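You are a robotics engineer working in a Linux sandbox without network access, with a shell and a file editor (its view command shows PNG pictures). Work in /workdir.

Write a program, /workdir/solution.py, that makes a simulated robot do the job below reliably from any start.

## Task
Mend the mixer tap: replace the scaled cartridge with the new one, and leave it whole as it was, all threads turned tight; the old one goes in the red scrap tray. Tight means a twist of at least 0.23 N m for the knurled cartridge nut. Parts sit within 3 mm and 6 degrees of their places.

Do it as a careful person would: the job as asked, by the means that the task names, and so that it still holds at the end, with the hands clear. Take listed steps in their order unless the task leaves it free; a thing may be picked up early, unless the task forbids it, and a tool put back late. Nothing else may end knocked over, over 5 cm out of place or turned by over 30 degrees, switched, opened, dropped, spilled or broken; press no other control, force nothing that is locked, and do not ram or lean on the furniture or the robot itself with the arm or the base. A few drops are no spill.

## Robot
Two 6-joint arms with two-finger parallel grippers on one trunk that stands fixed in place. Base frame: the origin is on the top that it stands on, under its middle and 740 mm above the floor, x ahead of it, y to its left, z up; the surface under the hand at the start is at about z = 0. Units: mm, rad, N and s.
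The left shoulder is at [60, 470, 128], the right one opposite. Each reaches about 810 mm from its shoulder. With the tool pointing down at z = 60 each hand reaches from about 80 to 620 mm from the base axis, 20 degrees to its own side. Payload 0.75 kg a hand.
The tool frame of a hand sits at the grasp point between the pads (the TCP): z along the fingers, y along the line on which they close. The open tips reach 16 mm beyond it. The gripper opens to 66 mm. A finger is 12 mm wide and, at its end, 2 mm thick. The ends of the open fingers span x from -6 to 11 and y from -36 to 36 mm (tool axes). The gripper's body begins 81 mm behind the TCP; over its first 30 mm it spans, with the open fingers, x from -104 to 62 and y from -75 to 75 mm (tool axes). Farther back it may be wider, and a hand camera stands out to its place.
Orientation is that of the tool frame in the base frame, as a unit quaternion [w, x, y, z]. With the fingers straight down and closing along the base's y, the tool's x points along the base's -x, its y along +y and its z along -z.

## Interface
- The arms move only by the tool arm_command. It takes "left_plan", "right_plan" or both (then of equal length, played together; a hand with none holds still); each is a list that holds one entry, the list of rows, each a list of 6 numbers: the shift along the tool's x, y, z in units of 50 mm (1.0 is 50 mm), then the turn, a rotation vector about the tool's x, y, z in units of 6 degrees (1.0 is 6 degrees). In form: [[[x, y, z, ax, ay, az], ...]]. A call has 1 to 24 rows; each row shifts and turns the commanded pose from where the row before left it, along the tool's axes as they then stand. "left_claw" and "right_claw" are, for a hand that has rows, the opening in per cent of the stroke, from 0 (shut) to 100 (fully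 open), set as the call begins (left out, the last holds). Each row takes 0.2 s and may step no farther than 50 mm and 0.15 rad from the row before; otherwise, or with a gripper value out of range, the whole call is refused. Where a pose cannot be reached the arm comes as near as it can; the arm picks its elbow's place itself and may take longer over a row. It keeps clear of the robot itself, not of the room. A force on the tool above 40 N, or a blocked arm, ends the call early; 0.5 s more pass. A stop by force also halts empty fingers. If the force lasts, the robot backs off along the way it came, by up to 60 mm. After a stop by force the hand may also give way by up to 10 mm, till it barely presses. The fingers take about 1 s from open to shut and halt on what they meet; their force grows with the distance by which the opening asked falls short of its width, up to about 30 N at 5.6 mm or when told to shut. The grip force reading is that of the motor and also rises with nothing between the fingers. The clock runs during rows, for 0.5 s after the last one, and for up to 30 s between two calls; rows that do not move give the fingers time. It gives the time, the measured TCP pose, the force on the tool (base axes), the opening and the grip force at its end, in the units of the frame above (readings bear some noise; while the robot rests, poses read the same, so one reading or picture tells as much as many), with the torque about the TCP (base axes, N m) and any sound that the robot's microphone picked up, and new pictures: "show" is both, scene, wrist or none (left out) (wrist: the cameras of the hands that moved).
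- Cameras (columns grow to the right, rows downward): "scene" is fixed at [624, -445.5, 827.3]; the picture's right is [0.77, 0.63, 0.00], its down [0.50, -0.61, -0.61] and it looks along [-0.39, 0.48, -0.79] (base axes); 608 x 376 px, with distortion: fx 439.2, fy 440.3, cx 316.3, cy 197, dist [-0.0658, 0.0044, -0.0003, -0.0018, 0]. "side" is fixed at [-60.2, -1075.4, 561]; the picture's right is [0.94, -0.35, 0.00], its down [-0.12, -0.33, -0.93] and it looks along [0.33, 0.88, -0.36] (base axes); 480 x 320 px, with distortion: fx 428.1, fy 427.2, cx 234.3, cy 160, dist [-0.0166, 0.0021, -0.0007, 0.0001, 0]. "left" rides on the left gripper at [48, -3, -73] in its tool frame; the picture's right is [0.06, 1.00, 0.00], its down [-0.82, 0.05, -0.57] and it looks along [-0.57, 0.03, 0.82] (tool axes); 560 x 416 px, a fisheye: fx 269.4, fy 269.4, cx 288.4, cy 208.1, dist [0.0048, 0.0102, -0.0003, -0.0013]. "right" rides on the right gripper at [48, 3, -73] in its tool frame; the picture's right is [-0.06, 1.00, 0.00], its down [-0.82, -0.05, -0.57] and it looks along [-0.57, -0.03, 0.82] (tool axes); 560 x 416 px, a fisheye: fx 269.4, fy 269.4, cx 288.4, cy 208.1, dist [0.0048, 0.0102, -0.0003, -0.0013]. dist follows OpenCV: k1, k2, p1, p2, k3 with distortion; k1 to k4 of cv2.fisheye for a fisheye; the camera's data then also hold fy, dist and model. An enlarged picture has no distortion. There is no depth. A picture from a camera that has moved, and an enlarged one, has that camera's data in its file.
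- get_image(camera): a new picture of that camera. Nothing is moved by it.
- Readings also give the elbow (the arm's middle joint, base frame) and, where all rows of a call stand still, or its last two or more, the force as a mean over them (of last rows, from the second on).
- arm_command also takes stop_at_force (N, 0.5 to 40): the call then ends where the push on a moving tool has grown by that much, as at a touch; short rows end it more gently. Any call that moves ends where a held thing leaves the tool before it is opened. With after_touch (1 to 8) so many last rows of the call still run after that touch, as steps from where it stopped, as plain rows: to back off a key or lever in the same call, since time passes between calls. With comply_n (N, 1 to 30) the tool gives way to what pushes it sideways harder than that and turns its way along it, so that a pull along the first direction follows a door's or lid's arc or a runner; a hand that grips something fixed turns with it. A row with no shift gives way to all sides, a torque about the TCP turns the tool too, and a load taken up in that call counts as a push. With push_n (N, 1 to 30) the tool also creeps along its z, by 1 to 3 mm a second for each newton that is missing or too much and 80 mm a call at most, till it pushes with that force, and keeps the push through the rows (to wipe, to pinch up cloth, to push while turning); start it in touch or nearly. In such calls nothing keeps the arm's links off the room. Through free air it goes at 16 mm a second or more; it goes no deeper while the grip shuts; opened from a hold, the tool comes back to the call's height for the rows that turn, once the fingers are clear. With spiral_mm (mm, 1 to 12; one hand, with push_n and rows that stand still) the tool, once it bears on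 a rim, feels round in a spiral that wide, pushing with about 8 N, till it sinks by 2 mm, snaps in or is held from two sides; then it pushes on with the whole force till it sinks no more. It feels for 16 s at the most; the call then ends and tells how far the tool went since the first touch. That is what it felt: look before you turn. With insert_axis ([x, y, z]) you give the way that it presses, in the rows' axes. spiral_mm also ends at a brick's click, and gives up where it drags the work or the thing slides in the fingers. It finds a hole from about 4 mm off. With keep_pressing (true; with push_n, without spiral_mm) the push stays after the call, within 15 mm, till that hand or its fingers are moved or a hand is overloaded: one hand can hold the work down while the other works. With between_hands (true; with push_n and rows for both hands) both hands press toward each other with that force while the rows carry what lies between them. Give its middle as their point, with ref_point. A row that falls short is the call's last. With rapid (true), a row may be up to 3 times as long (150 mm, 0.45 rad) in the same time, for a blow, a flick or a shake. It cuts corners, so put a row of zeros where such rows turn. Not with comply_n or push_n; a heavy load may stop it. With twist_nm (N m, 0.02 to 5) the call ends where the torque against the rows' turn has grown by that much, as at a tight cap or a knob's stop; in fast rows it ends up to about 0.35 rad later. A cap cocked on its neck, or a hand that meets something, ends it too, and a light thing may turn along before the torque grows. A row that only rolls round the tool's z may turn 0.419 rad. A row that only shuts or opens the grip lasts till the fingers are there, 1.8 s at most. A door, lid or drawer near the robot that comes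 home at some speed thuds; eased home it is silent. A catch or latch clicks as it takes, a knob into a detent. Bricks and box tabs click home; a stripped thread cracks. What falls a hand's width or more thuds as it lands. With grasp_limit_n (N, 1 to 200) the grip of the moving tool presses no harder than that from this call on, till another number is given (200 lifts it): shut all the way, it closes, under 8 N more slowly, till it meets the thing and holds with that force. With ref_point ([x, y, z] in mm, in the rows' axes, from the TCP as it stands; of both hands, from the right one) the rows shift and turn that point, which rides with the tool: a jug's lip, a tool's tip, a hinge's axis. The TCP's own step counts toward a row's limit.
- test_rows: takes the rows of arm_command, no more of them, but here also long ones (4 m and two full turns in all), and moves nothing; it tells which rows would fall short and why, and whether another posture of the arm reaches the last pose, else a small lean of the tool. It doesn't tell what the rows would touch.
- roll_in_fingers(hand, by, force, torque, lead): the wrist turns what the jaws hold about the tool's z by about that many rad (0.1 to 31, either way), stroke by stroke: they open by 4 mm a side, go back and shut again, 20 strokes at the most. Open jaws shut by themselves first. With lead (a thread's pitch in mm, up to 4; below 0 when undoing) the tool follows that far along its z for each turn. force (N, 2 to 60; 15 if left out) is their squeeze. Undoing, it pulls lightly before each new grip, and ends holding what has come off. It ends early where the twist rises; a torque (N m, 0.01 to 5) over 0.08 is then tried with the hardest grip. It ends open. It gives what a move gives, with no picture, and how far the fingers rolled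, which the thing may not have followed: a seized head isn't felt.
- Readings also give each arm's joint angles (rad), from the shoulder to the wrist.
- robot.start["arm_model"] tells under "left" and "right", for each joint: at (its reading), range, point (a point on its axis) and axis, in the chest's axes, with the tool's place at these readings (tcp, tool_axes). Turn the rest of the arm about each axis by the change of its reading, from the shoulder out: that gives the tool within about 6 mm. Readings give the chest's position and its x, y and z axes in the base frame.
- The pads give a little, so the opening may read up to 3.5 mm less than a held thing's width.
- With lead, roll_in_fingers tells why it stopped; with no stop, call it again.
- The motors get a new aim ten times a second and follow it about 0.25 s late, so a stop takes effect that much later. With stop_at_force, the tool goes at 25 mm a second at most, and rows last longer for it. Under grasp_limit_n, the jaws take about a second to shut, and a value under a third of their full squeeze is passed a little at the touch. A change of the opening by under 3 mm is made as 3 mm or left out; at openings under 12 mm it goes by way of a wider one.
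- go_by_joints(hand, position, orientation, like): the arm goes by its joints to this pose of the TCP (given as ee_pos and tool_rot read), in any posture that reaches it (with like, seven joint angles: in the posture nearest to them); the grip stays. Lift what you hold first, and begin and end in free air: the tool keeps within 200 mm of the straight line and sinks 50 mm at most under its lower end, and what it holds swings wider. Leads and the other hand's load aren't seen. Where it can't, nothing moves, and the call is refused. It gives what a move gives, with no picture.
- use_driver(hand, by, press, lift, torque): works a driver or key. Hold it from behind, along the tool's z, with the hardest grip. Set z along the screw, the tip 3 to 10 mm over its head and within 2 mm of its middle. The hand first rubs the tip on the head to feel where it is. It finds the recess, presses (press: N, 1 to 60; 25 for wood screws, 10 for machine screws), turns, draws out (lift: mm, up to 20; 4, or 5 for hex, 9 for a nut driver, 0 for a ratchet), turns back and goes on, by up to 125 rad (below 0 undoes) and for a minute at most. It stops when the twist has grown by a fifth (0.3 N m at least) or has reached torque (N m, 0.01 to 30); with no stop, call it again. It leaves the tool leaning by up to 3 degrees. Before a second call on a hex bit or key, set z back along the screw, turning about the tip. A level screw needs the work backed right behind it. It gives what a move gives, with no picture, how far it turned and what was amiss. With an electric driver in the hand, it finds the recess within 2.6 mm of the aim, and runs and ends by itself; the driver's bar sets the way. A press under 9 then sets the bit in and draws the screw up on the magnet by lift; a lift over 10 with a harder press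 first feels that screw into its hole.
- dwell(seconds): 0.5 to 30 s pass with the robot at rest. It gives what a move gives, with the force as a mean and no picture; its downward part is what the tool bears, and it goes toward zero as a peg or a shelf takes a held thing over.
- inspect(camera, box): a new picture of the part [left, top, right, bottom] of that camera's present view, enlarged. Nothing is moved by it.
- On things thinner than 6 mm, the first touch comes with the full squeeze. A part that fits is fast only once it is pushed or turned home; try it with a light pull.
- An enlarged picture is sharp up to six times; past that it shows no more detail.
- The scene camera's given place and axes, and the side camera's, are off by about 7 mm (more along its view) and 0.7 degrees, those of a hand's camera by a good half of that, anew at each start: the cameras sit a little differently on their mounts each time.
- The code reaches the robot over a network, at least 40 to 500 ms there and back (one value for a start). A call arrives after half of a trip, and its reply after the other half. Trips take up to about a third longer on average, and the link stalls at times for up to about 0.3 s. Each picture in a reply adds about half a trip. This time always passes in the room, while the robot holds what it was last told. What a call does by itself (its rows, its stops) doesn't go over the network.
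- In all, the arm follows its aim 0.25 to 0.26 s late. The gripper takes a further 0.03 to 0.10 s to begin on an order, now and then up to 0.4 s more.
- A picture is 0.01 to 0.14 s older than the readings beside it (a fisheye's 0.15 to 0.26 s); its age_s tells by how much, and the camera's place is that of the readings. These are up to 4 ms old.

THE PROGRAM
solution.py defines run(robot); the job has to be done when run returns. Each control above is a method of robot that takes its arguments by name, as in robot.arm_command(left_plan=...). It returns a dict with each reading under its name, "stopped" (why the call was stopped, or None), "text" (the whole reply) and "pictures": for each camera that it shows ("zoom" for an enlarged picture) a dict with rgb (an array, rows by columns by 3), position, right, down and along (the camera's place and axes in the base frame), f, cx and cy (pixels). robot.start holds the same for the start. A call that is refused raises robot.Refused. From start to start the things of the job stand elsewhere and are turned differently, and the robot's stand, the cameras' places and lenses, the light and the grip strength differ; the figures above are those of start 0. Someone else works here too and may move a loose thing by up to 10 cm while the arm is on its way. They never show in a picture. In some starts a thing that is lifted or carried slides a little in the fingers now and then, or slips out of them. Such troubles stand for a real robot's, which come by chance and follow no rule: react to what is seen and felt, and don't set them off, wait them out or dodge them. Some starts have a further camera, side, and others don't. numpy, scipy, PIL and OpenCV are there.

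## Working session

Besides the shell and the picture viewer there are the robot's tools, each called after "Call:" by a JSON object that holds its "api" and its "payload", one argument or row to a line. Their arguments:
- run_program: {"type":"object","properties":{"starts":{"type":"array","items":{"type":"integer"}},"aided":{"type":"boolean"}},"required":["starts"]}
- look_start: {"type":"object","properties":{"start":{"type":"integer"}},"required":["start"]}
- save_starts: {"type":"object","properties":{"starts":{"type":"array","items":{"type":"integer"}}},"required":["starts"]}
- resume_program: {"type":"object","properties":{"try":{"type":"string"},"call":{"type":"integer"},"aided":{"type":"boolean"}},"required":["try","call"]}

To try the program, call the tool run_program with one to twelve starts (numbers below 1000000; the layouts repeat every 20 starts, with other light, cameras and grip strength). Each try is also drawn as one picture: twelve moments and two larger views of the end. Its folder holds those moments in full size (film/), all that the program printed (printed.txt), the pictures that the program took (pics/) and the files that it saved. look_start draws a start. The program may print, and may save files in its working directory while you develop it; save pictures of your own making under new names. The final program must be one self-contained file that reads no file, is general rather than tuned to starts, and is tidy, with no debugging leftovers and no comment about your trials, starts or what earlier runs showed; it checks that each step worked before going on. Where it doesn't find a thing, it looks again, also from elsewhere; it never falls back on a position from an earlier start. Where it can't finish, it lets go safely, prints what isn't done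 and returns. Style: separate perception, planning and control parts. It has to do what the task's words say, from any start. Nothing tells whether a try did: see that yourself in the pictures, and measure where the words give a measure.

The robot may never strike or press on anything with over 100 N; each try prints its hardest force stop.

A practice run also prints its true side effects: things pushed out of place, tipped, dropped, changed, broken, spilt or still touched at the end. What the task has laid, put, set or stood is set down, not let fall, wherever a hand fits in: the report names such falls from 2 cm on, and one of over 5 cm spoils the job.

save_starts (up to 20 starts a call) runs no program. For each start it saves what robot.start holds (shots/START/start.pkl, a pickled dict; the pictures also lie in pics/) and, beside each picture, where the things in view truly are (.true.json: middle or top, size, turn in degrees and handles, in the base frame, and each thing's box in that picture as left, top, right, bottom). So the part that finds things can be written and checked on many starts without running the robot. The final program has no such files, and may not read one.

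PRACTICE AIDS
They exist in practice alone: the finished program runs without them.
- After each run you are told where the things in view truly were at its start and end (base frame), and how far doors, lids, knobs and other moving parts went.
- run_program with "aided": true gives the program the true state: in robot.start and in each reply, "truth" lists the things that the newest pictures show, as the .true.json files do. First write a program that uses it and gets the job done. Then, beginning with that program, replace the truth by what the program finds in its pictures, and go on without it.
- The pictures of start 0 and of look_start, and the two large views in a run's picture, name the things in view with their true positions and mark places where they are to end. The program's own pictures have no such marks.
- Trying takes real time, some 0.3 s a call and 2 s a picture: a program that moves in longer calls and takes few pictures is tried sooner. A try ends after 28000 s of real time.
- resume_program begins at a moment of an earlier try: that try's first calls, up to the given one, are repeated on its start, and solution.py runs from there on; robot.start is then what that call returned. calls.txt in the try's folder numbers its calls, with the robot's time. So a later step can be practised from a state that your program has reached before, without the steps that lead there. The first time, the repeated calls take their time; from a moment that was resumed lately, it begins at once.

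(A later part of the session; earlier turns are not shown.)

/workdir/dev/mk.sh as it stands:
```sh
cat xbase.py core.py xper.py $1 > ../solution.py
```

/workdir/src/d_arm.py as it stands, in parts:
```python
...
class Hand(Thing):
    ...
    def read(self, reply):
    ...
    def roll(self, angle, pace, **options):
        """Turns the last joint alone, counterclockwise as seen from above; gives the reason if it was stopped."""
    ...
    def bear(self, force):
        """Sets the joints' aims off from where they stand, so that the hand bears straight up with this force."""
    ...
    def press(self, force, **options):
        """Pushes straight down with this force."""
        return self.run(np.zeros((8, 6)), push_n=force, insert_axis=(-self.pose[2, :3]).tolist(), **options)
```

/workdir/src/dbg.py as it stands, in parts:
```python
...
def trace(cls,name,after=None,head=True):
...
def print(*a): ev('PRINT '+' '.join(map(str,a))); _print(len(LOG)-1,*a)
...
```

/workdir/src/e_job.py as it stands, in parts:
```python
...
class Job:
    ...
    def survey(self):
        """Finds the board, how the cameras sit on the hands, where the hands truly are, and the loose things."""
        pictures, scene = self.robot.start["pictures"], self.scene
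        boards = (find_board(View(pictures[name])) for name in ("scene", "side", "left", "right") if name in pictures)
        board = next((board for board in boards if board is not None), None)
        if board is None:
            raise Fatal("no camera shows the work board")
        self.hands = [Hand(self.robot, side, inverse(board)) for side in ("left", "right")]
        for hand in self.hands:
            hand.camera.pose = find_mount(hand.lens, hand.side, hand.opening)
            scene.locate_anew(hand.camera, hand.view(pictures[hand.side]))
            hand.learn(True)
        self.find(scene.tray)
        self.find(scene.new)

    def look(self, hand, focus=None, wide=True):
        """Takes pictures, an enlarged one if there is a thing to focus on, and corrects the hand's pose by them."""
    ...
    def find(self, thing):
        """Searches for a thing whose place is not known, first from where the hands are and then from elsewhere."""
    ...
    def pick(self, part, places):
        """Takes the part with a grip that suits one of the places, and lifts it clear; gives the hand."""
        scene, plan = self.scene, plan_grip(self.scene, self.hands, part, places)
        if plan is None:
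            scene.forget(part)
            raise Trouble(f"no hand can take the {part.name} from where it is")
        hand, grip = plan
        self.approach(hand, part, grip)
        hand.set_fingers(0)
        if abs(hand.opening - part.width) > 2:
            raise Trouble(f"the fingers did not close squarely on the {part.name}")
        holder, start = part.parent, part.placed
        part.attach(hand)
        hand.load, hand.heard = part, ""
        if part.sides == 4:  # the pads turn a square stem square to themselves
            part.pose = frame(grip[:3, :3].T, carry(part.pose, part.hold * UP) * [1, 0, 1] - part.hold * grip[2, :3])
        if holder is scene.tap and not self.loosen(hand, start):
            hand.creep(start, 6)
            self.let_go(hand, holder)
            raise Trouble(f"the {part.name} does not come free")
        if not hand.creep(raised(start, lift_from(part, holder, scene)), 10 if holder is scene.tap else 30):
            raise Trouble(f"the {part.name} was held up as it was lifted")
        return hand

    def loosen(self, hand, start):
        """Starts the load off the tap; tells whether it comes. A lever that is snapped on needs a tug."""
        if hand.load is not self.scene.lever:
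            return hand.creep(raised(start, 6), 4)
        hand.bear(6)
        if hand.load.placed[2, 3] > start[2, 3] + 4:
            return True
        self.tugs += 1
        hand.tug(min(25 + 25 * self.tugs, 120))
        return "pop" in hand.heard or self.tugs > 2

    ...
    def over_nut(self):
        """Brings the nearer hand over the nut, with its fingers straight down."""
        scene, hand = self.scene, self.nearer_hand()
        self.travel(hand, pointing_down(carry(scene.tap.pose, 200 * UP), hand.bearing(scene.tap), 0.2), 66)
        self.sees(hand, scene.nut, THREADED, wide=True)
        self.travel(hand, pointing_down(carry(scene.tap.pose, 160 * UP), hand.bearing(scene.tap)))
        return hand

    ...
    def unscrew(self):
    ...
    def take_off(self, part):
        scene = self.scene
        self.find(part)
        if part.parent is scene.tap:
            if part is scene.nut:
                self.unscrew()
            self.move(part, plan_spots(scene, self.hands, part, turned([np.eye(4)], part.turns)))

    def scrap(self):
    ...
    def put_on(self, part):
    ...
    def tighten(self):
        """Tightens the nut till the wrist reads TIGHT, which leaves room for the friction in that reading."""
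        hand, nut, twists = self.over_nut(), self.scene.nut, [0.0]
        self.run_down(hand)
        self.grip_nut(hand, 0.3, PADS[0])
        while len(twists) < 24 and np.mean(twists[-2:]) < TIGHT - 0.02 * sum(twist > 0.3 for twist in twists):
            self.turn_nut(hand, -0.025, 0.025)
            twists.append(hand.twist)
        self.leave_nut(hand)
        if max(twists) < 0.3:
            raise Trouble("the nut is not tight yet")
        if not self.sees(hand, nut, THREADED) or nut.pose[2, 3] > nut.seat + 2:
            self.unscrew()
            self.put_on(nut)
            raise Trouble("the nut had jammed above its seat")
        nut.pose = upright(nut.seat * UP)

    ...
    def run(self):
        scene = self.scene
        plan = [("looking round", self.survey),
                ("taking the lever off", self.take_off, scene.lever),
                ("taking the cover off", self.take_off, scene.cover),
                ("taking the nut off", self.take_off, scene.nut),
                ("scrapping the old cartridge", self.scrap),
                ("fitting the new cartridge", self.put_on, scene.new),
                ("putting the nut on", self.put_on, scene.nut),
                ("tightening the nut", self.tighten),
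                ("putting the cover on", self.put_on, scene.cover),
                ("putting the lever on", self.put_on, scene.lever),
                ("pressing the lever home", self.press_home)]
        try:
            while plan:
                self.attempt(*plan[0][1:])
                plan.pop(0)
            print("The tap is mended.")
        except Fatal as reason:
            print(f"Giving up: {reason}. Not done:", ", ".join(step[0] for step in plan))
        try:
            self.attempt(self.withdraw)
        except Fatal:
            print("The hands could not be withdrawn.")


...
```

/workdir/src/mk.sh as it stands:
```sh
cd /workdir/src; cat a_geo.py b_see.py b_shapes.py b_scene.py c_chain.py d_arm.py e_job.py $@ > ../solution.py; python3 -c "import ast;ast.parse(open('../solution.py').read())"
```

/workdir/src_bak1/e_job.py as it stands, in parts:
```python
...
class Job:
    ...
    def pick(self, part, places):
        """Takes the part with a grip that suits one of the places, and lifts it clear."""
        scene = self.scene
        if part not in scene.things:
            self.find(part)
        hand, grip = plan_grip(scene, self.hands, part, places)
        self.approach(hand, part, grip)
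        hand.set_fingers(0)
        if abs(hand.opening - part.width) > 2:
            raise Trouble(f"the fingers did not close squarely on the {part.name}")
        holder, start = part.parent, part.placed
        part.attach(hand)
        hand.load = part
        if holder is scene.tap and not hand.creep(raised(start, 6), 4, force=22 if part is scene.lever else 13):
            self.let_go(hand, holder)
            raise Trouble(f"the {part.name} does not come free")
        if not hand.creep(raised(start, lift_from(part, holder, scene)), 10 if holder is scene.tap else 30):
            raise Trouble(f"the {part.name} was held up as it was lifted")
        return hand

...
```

```bash
cd /workdir/src; python3 - <<'E'
s=open('e_job.py').read()
def rep(a,b):
    global s
    assert s.count(a)==1,(s.count(a),a); s=s.replace(a,b)
rep('''        self.find(scene.tray)
        self.find(scene.new)

''','\n')
rep("where the hands truly are, and the loose things.","and where the hands truly are.")
rep('''        plan = [("looking round", self.survey),
''','''        plan = [("finding the tap", self.survey),
                ("finding the scrap tray", self.find, scene.tray),
                ("finding the new cartridge", self.find, scene.new),
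''')
rep('''        hand.load, hand.heard = part, ""
''','''        hand.load = part
        for each in self.hands:
            each.heard = ""
''')
rep('''"pop" in hand.heard or self.tugs > 2''','''"pop" in hand.heard or hand.push > -16''')
rep('''        hand, nut, twists = self.over_nut(), self.scene.nut, [0.0]
''','''        nut, twists = self.scene.nut, [0.0]
        if nut.parent is not self.scene.tap:
            self.put_on(nut)
        hand = self.over_nut()
''')
rep('''            self.unscrew()
            self.put_on(nut)
''','''            self.take_off(nut)
''')
open('e_job.py','w').write(s)
E
sh mk.sh dbg.py
cat > rep.py <<'E'
from t_lib import *
# compact report of runs: rep.py 31 [starts]
for d in sorted(glob.glob(f'/workdir/runs/{int(sys.argv[1]):03d}_start*'),key=lambda d:int(d.split('start')[1])):
    s=d.split('start')[1]
    if sys.argv[2:] and s not in sys.argv[2:]: continue
    L=open(d+'/trace.txt').read().split('\n'); print('==',s)
    tw=[l.split('Tz')[1].split()[0] for l in L if 'roll(-0.025' in l]
    for l in L:
        t=' '.join(l.split())
        if 'PRINT' in t or 'press(' in t or 'follow_tap' in t or ('!!' in t and 'heard: snap' not in t and 'heard: pop' not in t and 'torque grew' not in t): print('  ',t[:150])
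    low=[(l.split()[0],l.split('measure ')[1].split('[')[0]) for l in L if 'measure ' in l and 0.4<float(l.split('[')[0].split()[-1])<0.58]
    print('   twists',' '.join(tw),'| bear',[l.split('bear(')[1].split(')')[0] for l in L if 'bear(-' in l][-1:],'| low',' '.join(a+':'+b.strip() for a,b in low))
E
```

```text
(no output)
```

Call:
{"api": "run_program", "payload": {
  "starts": [24,26,29,2],
  "aided": true
}}

```text
start 24: the program ran to its end; ended at 817 s after 545 calls; force stops 0; side effects: none; picture: runs/031_start24/film.png
truly, at the start (base frame, mm): new cartridge middle [268.0, 127.0, 38.0], turned -179.0 degrees; cartridge cover middle [270.0, -20.0, 124.0], turned -90.0 degrees; mixer lever middle [241.0, -20.0, 156.0], turned -90.0 degrees; mixer scrap top [205.0, -225.0, 13.0], turned -90.0 degrees; basin mixer tap middle [242.0, -20.0, 63.0], turned -90.0 degrees; red scrap tray middle [205.0, -225.0, 20.0], turned -90.0 degrees; tap leaflet middle [515.0, -146.0, 133.0], turned -91.0 degrees; grey work board middle [260.0, -20.0, 11.0], turned -90.0 degrees
truly, at the end (base frame, mm): new cartridge middle [274.0, -22.0, 130.0], turned 85.0 degrees; cartridge cover middle [273.0, -22.0, 124.0], turned -92.0 degrees; knurled cartridge nut middle [273.0, -21.0, 121.0], turned 87.0 degrees; mixer lever middle [244.0, -20.0, 156.0], turned -93.0 degrees; scaled cartridge middle [203.0, -224.0, 42.0], turned -30.0 degrees; mixer scrap top [205.0, -225.0, 13.0], turned -90.0 degrees; red scrap tray middle [205.0, -225.0, 20.0], turned -90.0 degrees; tap leaflet middle [515.0, -146.0, 133.0], turned -91.0 degrees; basin mixer tap middle [245.0, -20.0, 63.0], turned -94.0 degrees
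408 Trouble: the cover is not where it was
541 The tap is mended.
calls 546 pics 94 clock 816.9 real 902 cpu 29

start 26: the program ran to its end; ended at 774 s after 544 calls; force stops 0; side effects: none; picture: runs/031_start26/film.png
truly, at the start (base frame, mm): new cartridge middle [312.0, 222.0, 38.0], turned 139.0 degrees; cartridge cover middle [320.0, 30.0, 124.0], turned -90.0 degrees; mixer lever middle [291.0, 30.0, 156.0], turned -90.0 degrees; mixer scrap top [255.0, -175.0, 13.0], turned -90.0 degrees; basin mixer tap middle [292.0, 30.0, 63.0], turned -90.0 degrees; red scrap tray middle [255.0, -175.0, 20.0], turned -90.0 degrees; grey work board middle [310.0, 30.0, 11.0], turned -90.0 degrees; tap leaflet middle [587.0, -52.0, 133.0], turned -87.0 degrees
truly, at the end (base frame, mm): new cartridge middle [323.0, 35.0, 130.0], turned 93.0 degrees; cartridge cover middle [322.0, 34.0, 124.0], turned -85.0 degrees; mixer lever middle [293.0, 33.0, 156.0], turned -87.0 degrees; scaled cartridge middle [255.0, -174.0, 42.0], turned -150.0 degrees; mixer scrap top [254.0, -174.0, 13.0], turned -90.0 degrees; red scrap tray middle [254.0, -174.0, 20.0], turned -90.0 degrees; basin mixer tap middle [294.0, 33.0, 63.0], turned -87.0 degrees
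540 The tap is mended.
calls 545 pics 86 clock 774.4 real 958 cpu 24

start 29: the program ran to its end; ended at 941 s after 508 calls; force stops 0; side effects: none; picture: runs/031_start29/film.png
truly, at the start (base frame, mm): new cartridge middle [350.0, 163.0, 38.0], turned -45.0 degrees; cartridge cover middle [370.0, 30.0, 124.0], turned -90.0 degrees; mixer lever middle [341.0, 30.0, 156.0], turned -90.0 degrees; mixer scrap top [305.0, -175.0, 13.0], turned -90.0 degrees; basin mixer tap middle [342.0, 30.0, 63.0], turned -90.0 degrees; red scrap tray middle [305.0, -175.0, 20.0], turned -90.0 degrees; grey work board middle [360.0, 30.0, 11.0], turned -90.0 degrees; tap leaflet middle [626.0, 43.0, 133.0], turned -94.0 degrees
truly, at the end (base frame, mm): cartridge cover middle [370.0, 30.0, 124.0], turned -88.0 degrees; mixer lever middle [341.0, 30.0, 156.0], turned -91.0 degrees; scaled cartridge middle [304.0, -177.0, 42.0], turned -120.0 degrees; mixer scrap top [305.0, -175.0, 13.0], turned -90.0 degrees; red scrap tray middle [305.0, -175.0, 20.0], turned -90.0 degrees; basin mixer tap middle [342.0, 30.0, 63.0], turned -91.0 degrees
505 The tap is mended.
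calls 509 pics 86 clock 940.4 real 1061 cpu 25

start 2: the program ran to its end; ended at 832 s after 576 calls; force stops 0; side effects: none; picture: runs/031_start2/film.png
truly, at the start (base frame, mm): new cartridge middle [357.0, 95.0, 38.0], turned -152.0 degrees; cartridge cover middle [370.0, -20.0, 124.0], turned -90.0 degrees; mixer lever middle [341.0, -20.0, 156.0], turned -90.0 degrees; mixer scrap top [305.0, -225.0, 13.0], turned -90.0 degrees; basin mixer tap middle [342.0, -20.0, 63.0], turned -90.0 degrees; red scrap tray middle [305.0, -225.0, 20.0], turned -90.0 degrees; grey work board middle [360.0, -20.0, 11.0], turned -90.0 degrees; tap leaflet middle [612.0, -2.0, 133.0], turned -90.0 degrees
truly, at the end (base frame, mm): new cartridge middle [374.0, -26.0, 130.0], turned 175.0 degrees; cartridge cover middle [375.0, -26.0, 124.0], turned -102.0 degrees; knurled cartridge nut middle [374.0, -26.0, 121.0], turned 165.0 degrees; mixer lever middle [345.0, -23.0, 156.0], turned -95.0 degrees; scaled cartridge middle [303.0, -226.0, 42.0], turned -120.0 degrees; mixer scrap top [305.0, -226.0, 13.0], turned -90.0 degrees; red scrap tray middle [305.0, -226.0, 20.0], turned -90.0 degrees
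224 Trouble: the nut is not where it was put
573 The tap is mended.
calls 577 pics 90 clock 831.7 real 986 cpu 27
```

```bash
cd /workdir; ls; ls src; wc -l src/*.py; cat src/mk.sh; ls runs | tail -20
```

```text
dev
pics
runs
shots
solution.py
src
src_bak1
start0
v
a_geo.py
b_scene.py
b_see.py
b_shapes.py
c_chain.py
d_arm.py
dbg.py
e_job.py
fo.py
k1.py
mk.sh
old
rep.py
sh.py
t1.py
t2.py
t3.py
t4.py
t5.py
t6.py
t_lib.py
tr.py
x1.py
x2.py
x3.py
x4.py
  101 src/a_geo.py
  166 src/b_scene.py
  259 src/b_see.py
   78 src/b_shapes.py
  184 src/c_chain.py
  194 src/d_arm.py
   80 src/dbg.py
  450 src/e_job.py
    8 src/fo.py
   16 src/k1.py
   12 src/rep.py
    8 src/sh.py
    8 src/t1.py
   15 src/t2.py
   14 src/t3.py
   13 src/t4.py
   10 src/t5.py
    9 src/t6.py
   46 src/t_lib.py
    8 src/tr.py
   25 src/x1.py
   21 src/x2.py
   28 src/x3.py
   14 src/x4.py
 1767 total
cd /workdir/src; cat a_geo.py b_see.py b_shapes.py b_scene.py c_chain.py d_arm.py e_job.py $@ > ../solution.py; python3 -c "import ast;ast.parse(open('../solution.py').read())"
028_start14
028_start2
028_start8
029_start20
029_start21
029_start22
029_start24
029_start25
029_start26
029_start28
029_start29
029_start30
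029_start31
030_start24
030_start26
030_start29
031_start2
031_start24
031_start26
031_start29
```

```bash
cd /workdir/src; cat rep.py; python3 rep.py 31 | cut -c1-220 | head -150
```

```text
from t_lib import *
# compact report of runs: rep.py 31 [starts]
for d in sorted(glob.glob(f'/workdir/runs/{int(sys.argv[1]):03d}_start*'),key=lambda d:int(d.split('start')[1])):
    s=d.split('start')[1]
    if sys.argv[2:] and s not in sys.argv[2:]: continue
    L=open(d+'/trace.txt').read().split('\n'); print('==',s)
    tw=[l.split('Tz')[1].split()[0] for l in L if 'roll(-0.025' in l]
    for l in L:
        t=' '.join(l.split())
        if 'PRINT' in t or 'press(' in t or 'follow_tap' in t or ('!!' in t and 'heard: snap' not in t and 'heard: pop' not in t and 'torque grew' not in t): print('  ',t[:150])
    low=[(l.split()[0],l.split('measure ')[1].split('[')[0]) for l in L if 'measure ' in l and 0.4<float(l.split('[')[0].split()[-1])<0.58]
    print('   twists',' '.join(tw),'| bear',[l.split('bear(')[1].split(')')[0] for l in L if 'bear(-' in l][-1:],'| low',' '.join(a+':'+b.strip() for a,b in low))
== 2
   224 PRINT Trouble: the nut is not where it was put
   389 follow_tap(camera)
   573 PRINT The tap is mended.
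   twists 0.28 0.30 0.16 0.17 0.37 0.35 0.43 | bear ['-16'] | low 228:nut 0.56
== 24
   28 !! the left upper arm leant on something, up to 29 N
   408 PRINT Trouble: the cover is not where it was
   541 PRINT The tap is mended.
   twists 0.22 0.35 0.37 0.48 | bear ['-18'] | low 403:nut 0.51 413:cover 0.41 418:cover 0.49 418:cover 0.57
== 26
   465 !! the left tool went since the first touch: [0.4, -1.5, -4.0] | stopped in row 8 (left hand): it sank and bears again, or is held from two sides;
   465 press(6) {'spiral_mm': 3} [ 3.5 3.8 106.9] y1 t1.0
   507 !! the left tool went since the first touch: [1.8, -0.6, -1.5]
   507 press(6) {'spiral_mm': 3} [ 5.4 4.7 144.1] y3 t1.8
   540 PRINT The tap is mended.
   twists 0.20 0.33 0.31 0.35 0.20 0.25 0.40 | bear ['-24'] | low 
== 29
   505 PRINT The tap is mended.
   twists 0.21 0.32 0.42 | bear ['-18'] | low 
```

```bash
cd /workdir/src; cat a_geo.py b_see.py
```

```text
"""Replaces the cartridge of a mixer tap.

The program has four parts: geometry, perception (edge models fitted to the pictures), planning (grips, places
and paths) and control (the arms and the steps of the job). Lengths are in mm and angles in rad. Poses are 4 x 4
matrices in the frame of the work board: its origin is on the table under the tap, x points to the back, z up.
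"""

import itertools

import cv2
import numpy as np
from scipy.spatial.transform import Rotation


class Trouble(Exception):
    """A step did not work, but may be tried again."""


class Fatal(Exception):
    """The job cannot be finished."""


# ----------------------------------------------------------------------------------------------------------------------
# Geometry
# ----------------------------------------------------------------------------------------------------------------------

UP = np.array([0.0, 0.0, 1.0])


def turn(vector):
    vector = np.asarray(vector, float)
    return cv2.Rodrigues(vector)[0] if vector.ndim == 1 else Rotation.from_rotvec(vector).as_matrix()


def turn_of(matrix):
    return Rotation.from_matrix(matrix).as_rotvec()


def frame(rotation=np.eye(3), position=(0, 0, 0)):
    result = np.zeros(np.shape(position)[:-1] + (4, 4))
    result[..., :3, :3], result[..., :3, 3], result[..., 3, 3] = rotation, position, 1
    return result


def inverse(pose):
    return np.linalg.inv(pose)


def carry(pose, points):
    return np.asarray(points, float) @ pose[:3, :3].T + pose[:3, 3]


def nudged(pose, change):
    """The pose shifted by change[:3] and turned about its own origin by change[3:]; also for many changes at once."""
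    return frame(turn(change[..., 3:]) @ pose[:3, :3], pose[:3, 3] + change[..., :3])


def gap(goal, pose):
    """The change that takes a pose to the goal."""
    return np.concatenate([goal[:3, 3] - pose[:3, 3], turn_of(goal[:3, :3] @ pose[:3, :3].T)])


def raised(pose, by):
    return frame(pose[:3, :3], pose[:3, 3] + by * UP)


def upright(position, yaw=0.0):
    return frame(turn(yaw * UP), position)


def yaw_of(pose):
    return np.arctan2(pose[1, 0] - pose[0, 1], pose[0, 0] + pose[1, 1])


def tilt_of(pose):
    return np.arccos(np.clip(pose[2, 2], -1, 1))


def pointing_down(position, heading=0.0, lean=0.0):
    """A tool pose with the fingers down, leaning toward the heading, which is also the way its camera looks."""
    return frame(turn(heading * UP) @ np.diag([-1.0, 1.0, -1.0]) @ turn([0, -lean, 0]), position)


def unit(vectors):
    vectors = np.asarray(vectors, float)
    return vectors / (np.linalg.norm(vectors, axis=-1, keepdims=True) + 1e-12)


def wrapped(angle, period=2 * np.pi):
    return (angle + period / 2) % period - period / 2


def steps(half_width, pitch):
    return np.arange(-round(half_width / pitch), round(half_width / pitch) + 1) * pitch


def grid(x=0, y=0, z=0, about_x=0, about_y=0, about_z=0):
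    """All changes that combine these values."""
    return np.stack(np.meshgrid(x, y, z, about_x, about_y, about_z, indexing="ij"), -1).reshape(-1, 6).astype(float)



# ----------------------------------------------------------------------------------------------------------------------
# Perception: pictures, shapes, and fitting the shapes' edges to the pictures
# ----------------------------------------------------------------------------------------------------------------------

class View:
    """One picture with its lens. Points are given in the camera's frame."""

    def __init__(self, picture):
        self.rgb = cv2.GaussianBlur(np.asarray(picture["rgb"], np.float32), (0, 0), 0.8)
        axes = np.array([picture["right"], picture["down"], picture["along"]]).T
        self.pose = frame(Rotation.from_matrix(axes).as_matrix(), picture["position"])
        self.focal = np.array([picture["f"], picture.get("fy", picture["f"])])
        self.centre = np.array([picture["cx"], picture["cy"]])
        self.fisheye = picture.get("model") == "fisheye"
        self.dist = np.asarray(picture.get("dist", np.zeros(5)), float)
        self.size = np.array(self.rgb.shape[1::-1])
        self.usable = np.zeros(self.rgb.shape[:2], np.float32)
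        self.usable[3:-3, 3:-3] = 1
        if self.fisheye:
            rows, columns = np.indices(self.usable.shape)
            self.usable[np.hypot(columns - self.centre[0], rows - self.centre[1]) > 1.07 * self.focal[0]] = 0

    def project(self, points):
        radius = np.hypot(points[..., 0], points[..., 1]) + 1e-9
        angle = np.arctan2(radius, points[..., 2])
        spread = np.minimum(angle, 1.8) if self.fisheye else np.tan(np.minimum(angle, 1.2))
        k, square = self.dist, spread ** 2
        higher = square ** 3 * (k[2] + k[3] * square) if self.fisheye else 0
        scale = spread * (1 + square * (k[0] + k[1] * square) + higher) / radius
        return points[..., :2] * scale[..., None] * self.focal + self.centre

    def sample(self, pixels, image=None):
        image = self.rgb if image is None else image
        flat = pixels.reshape(-1, 2).astype(np.float32)
        flat = np.pad(flat, ((0, 1024 - len(flat) % 1024), (0, 0))).reshape(-1, 1024, 2)
        values = cv2.remap(image, flat, None, cv2.INTER_LINEAR).reshape(-1, *image.shape[2:])
        return values[:pixels.size // 2].reshape(*pixels.shape[:-1], *image.shape[2:])

    def shows(self, pixels):
        return self.sample(pixels, self.usable) > 0.99

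    def cover(self, outline, margin):
        """Leaves what lies within the outline out of all measurements."""
        corners = [np.round(self.project(outline)).astype(np.int32)]
        cv2.fillPoly(self.usable, corners, 0)
        cv2.polylines(self.usable, corners, True, 0, int(2 * margin * self.focal[0]) + 1)


# How strongly the colours on an edge's inner and outer side speak for it.

def any_step(inner, outer):
    return np.linalg.norm(outer - inner, axis=-1) / 1.7


def dark_inside(inner, outer):
    return (outer - inner).mean(-1)


def more_of(tint):
    return lambda inner, outer: (inner - outer) @ np.float32(tint)


warm_inside, blue_inside = more_of([1, 0, -1]), more_of([-1, 0, 1])
red_inside, gold_inside = more_of([1, -1.5, 0.5]), more_of([0.3, 0.8, -1.2])


def wood_outside(inner, outer):
    return np.minimum((outer - inner)[..., 1], 3 * warm_inside(outer, inner) + 10)


# An edge is an array of points, each paired with one a little farther on. It runs clockwise round its inner side.

def line(start, end, pitch=1.5):
    start, end = np.asarray(start, float), np.asarray(end, float)
    count = max(2, round(np.linalg.norm(end - start) / pitch))
    points = start + (np.arange(count)[:, None] + 0.5) / count * (end - start)
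    return np.stack([points, points + 0.05 * unit(end - start)], 1)


def loop(corners, pitch=1.5):
    return np.concatenate([line(a, b, pitch) for a, b in zip(corners, np.roll(corners, -1, 0))])


def rectangle(x0, x1, y0, y1, z, pitch=1.5):
    return loop([(x0, y0, z), (x0, y1, z), (x1, y1, z), (x1, y0, z)], pitch)


def ring(radius, z, pitch=1.5, x=0.0, y=0.0):
    angles = np.linspace(0, 2 * np.pi, round(2 * np.pi * radius / pitch), endpoint=False)[:, None] - [0, 0.002]
    return np.stack([x + radius * np.cos(angles), y + radius * np.sin(angles), np.full_like(angles, z)], -1)


def flanks(radius, z0, z1, eye):
    """The two lines along which a cylinder's wall turns away from the eye."""
    bearing, spread = np.arctan2(eye[1], eye[0]), np.arccos(min(1, radius / np.hypot(eye[0], eye[1])))
    right, left = ([radius * np.cos(a), radius * np.sin(a)] for a in (bearing + spread, bearing - spread))
    return np.concatenate([line(right + [z1], right + [z0]), line(left + [z0], left + [z1])])


class Shape:
    """A solid of upright cylinders (radius, z0, z1) and boxes (x0, x1, y0, y1, z0, z1), with the edges to look for."""

    def __init__(self, cylinders=(), boxes=(), edges=(), walls=(), tint=any_step):
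        self.cylinders, self.boxes, self.edges, self.walls, self.tint = cylinders, boxes, list(edges), walls, tint

    def edges_from(self, eye):
        return self.edges + [(flanks(radius, z0, z1, eye), test) for radius, z0, z1, test in self.walls]

    def hides(self, points, eye, margin):
        """Which points lie behind the solid, grown by the margin, as seen from the eye."""
        way = eye - points
        way[np.abs(way) < 1e-6] = 1e-6
        hidden = np.zeros(len(points), bool)
        for box in self.boxes:
            ends = (np.reshape(box, (3, 2)) + [-margin, margin] - points[..., None]) / way[..., None]
            hidden |= np.maximum(ends.min(2).max(1), 0) < np.minimum(ends.max(2).min(1), 1)
        square = (way[:, :2] ** 2).sum(1)
        nearest = -(way * points)[:, :2].sum(1) / square
        for radius, z0, z1 in self.cylinders:
            half = np.sqrt(np.maximum(nearest ** 2 + ((radius + margin) ** 2 - (points[:, :2] ** 2).sum(1)) / square, 0))
            ends = np.sort((np.array([z0 - margin, z1 + margin]) - points[:, 2:]) / way[:, 2:])
            hidden |= np.maximum(nearest - half, ends[:, 0]).clip(0) < np.minimum(nearest + half, ends[:, 1]).clip(None, 1)
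        return hidden

    def distance(self, points):
        """How far each point is from the solid."""
        flat = np.c_[np.hypot(points[:, 0], points[:, 1]), points[:, 2]]
        outside = [flat - flat.clip([0, z0], [radius, z1]) for radius, z0, z1 in self.cylinders]
        outside += [points - points.clip(box[::2], box[1::2]) for box in self.boxes]
        return np.sqrt(np.min([(way ** 2).sum(1) for way in outside], 0))


class Thing:
    """A shape at a pose in its parent's frame, or in the board's. It looks the same in sides positions about its axis."""

    def __init__(self, name, shape, pose=np.eye(4), parent=None, sides=1):
        self.name, self.shape, self.pose, self.parent, self.sides = name, shape, pose, parent, sides

    @property
    def placed(self):
        return self.pose if self.parent is None else self.parent.placed @ self.pose

    def attach(self, parent):
        """Hands the thing over to another parent, where it now is."""
        self.pose, self.parent = self.placed if parent is None else inverse(parent.placed) @ self.placed, parent


def visible_edges(thing, camera, things):
    """The thing's edges, in its own frame, without the stretches that are hidden from the camera."""
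    eye, placed = camera.placed[:3, 3], thing.placed
    edges = thing.shape.edges_from(carry(inverse(placed), eye))
    points = carry(placed, np.concatenate([edge[:, 0] for edge, _ in edges]))
    seen = np.ones(len(points), bool)
    for other in things:
        inward = inverse(other.placed)
        margin = -0.25 if other is thing or other is thing.parent else 0.0 if other.parent is thing else 1.0
        seen &= ~other.shape.hides(carry(inward, points), carry(inward, eye), margin)
    parts = np.split(seen, np.cumsum([len(edge) for edge, _ in edges])[:-1])
    return [(edge[part], test) for (edge, test), part in zip(edges, parts) if part.any()]


def across_and_along(pixels):
    along = unit(pixels[..., 1, :] - pixels[..., 0, :])
    return along[..., ::-1] * [1, -1], along


def search(camera, view, target, things, mover, changes, reach, most=70):
    """Makes that one of the changes to the mover's pose with which the target's edges stand out most; gives its score.

    The reach is the angle from an edge at which the colours on its two sides are compared.
    """
    start, edges, width = mover.pose, visible_edges(target, camera, things), max(1.5, reach * view.focal[0])
    relative = inverse(camera.placed) @ target.placed
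    mover.pose = nudged(start, changes)
    relatives = (inverse(camera.placed) @ target.placed).astype(np.float32)
    stride, scores = 1 + sum(len(edge) for edge, _ in edges) // most, np.zeros(len(changes))
    for edge, test in edges:
        across = width * across_and_along(view.project(carry(relative, edge[::stride])))[0]
        pixels = view.project(np.float32(edge[::stride, 0]) @ relatives[:, :3, :3].swapaxes(1, 2) + relatives[:, None, :3, 3])
        strength = test(view.sample(pixels - across), view.sample(pixels + across))
        scores += stride * (strength / (np.abs(strength) + 25) * view.shows(pixels)).sum(1)
    mover.pose = mover.pose[scores.argmax()]
    return scores.max()


def find_steps(view, pixels, reach, test):
    """The three clearest steps across each point of a projected edge: where they lie, and how far to trust them."""
    across, along = across_and_along(pixels)
    offsets = np.arange(-reach - 2, reach + 2.01, 0.5)
    track = pixels[:, :1] + offsets[:, None] * across[:, None]
    colours = sum(view.sample(track + side * along[:, None]) for side in (-1.5, 0, 1.5)) / 3
    strength = np.where(view.shows(track[:, 2:-2]), test(colours[:, :-4], colours[:, 4:]), np.inf)
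    low, middle, high = (part.clip(None, 1e4) for part in (strength[:, :-2], strength[:, 1:-1], strength[:, 2:]))
    peaks = np.where((middle > low) & (middle >= high) & (middle > 4) & (middle < 1e4), middle, 0)
    exact = offsets[3:-3] + 0.25 * (high - low) / np.maximum(2 * middle - low - high, 1e-6)
    best = np.argsort(-peaks, 1)[:, :3]
    peaks = np.take_along_axis(peaks, best, 1)
    places = (pixels[:, 0] * across).sum(1)[:, None] + np.take_along_axis(exact, best, 1)
    return across, places, peaks / (peaks + 12) * np.sqrt(peaks / (peaks[:, :1] + 1e-6))


def fit(camera, views, targets, things, spreads, reaches):
    """Adjusts the poses of the things in spreads, within about these spreads, till the targets' edges meet the pictures.

    The reaches are the angles over which steps are sought, round by round. Gives for each target the share
    of its visible edges that was found and the number of points in that share.
    """
    movers, first = list(spreads), [thing.pose for thing in spreads]
    spread = np.concatenate([spreads[thing] for thing in movers])
    basis = np.diag(spread)[spread > 0]
    state, found = np.zeros(len(basis)), {target: (0.0, 0) for target in targets}

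    def apply(values):
        for thing, pose, change in zip(movers, first, (values @ basis).reshape(-1, 6)):
            thing.pose = nudged(pose, change)

    for reach in reaches:
        groups = []
        for target in targets:
            edges, relative = visible_edges(target, camera, things), inverse(camera.placed) @ target.placed
            for view in views:
                marks = []
                for edge, test in edges:
                    pixels = view.project(carry(relative, edge))
                    shown = view.shows(pixels[:, 0])
                    if shown.any():
                        steps = find_steps(view, pixels[shown], max(2.5, reach * view.focal[0]), test)
                        marks.append((edge[shown, 0], *steps))
                if marks:
                    groups.append((target, view, *map(np.concatenate, zip(*marks))))
        if not groups:
            break

        def predicted(values):
            apply(values)
            inward = inverse(camera.placed)
            return np.concatenate([(view.project(carry(inward @ target.placed, points)) * across).sum(1)
                                   for target, view, points, across, _, _ in groups])

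        places, trust = (np.concatenate([group[i] for group in groups]) for i in (4, 5))
        focal = np.concatenate([np.full(len(group[2]), group[1].focal[0]) for group in groups])
        finest = np.maximum(0.5, 0.0012 * focal)
        base, origin, rows = predicted(state), state, np.arange(len(places))
        slope = np.stack([(predicted(state + 1e-3 * step) - base) * 1e3 for step in np.eye(len(state))], 1)
        for share in np.geomspace(1 / 2, 1 / 6, 6):
            width = np.maximum(share * reach * focal, finest)
            misses = (places - (base + slope @ (state - origin))[:, None]) / width[:, None]
            weights = trust / (1 + misses ** 2) ** 2
            choice, scaled = weights.argmax(1), slope / width[:, None]
            miss, weight = misses[rows, choice], 0.3 * weights[rows, choice]
            stiffness = scaled.T @ (scaled * weight[:, None]) + np.eye(len(state))
            state = state + np.linalg.solve(stiffness, scaled.T @ (weight * miss) - state)
        apply(state)
        met = (np.abs(miss * width) < 2 * finest) & (weight > 0)
        owner = np.concatenate([np.full(len(group[2]), targets.index(group[0])) for group in groups])
        found.update({targets[i]: (met[owner == i].mean(), met[owner == i].sum()) for i in set(owner)})
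    return found
```

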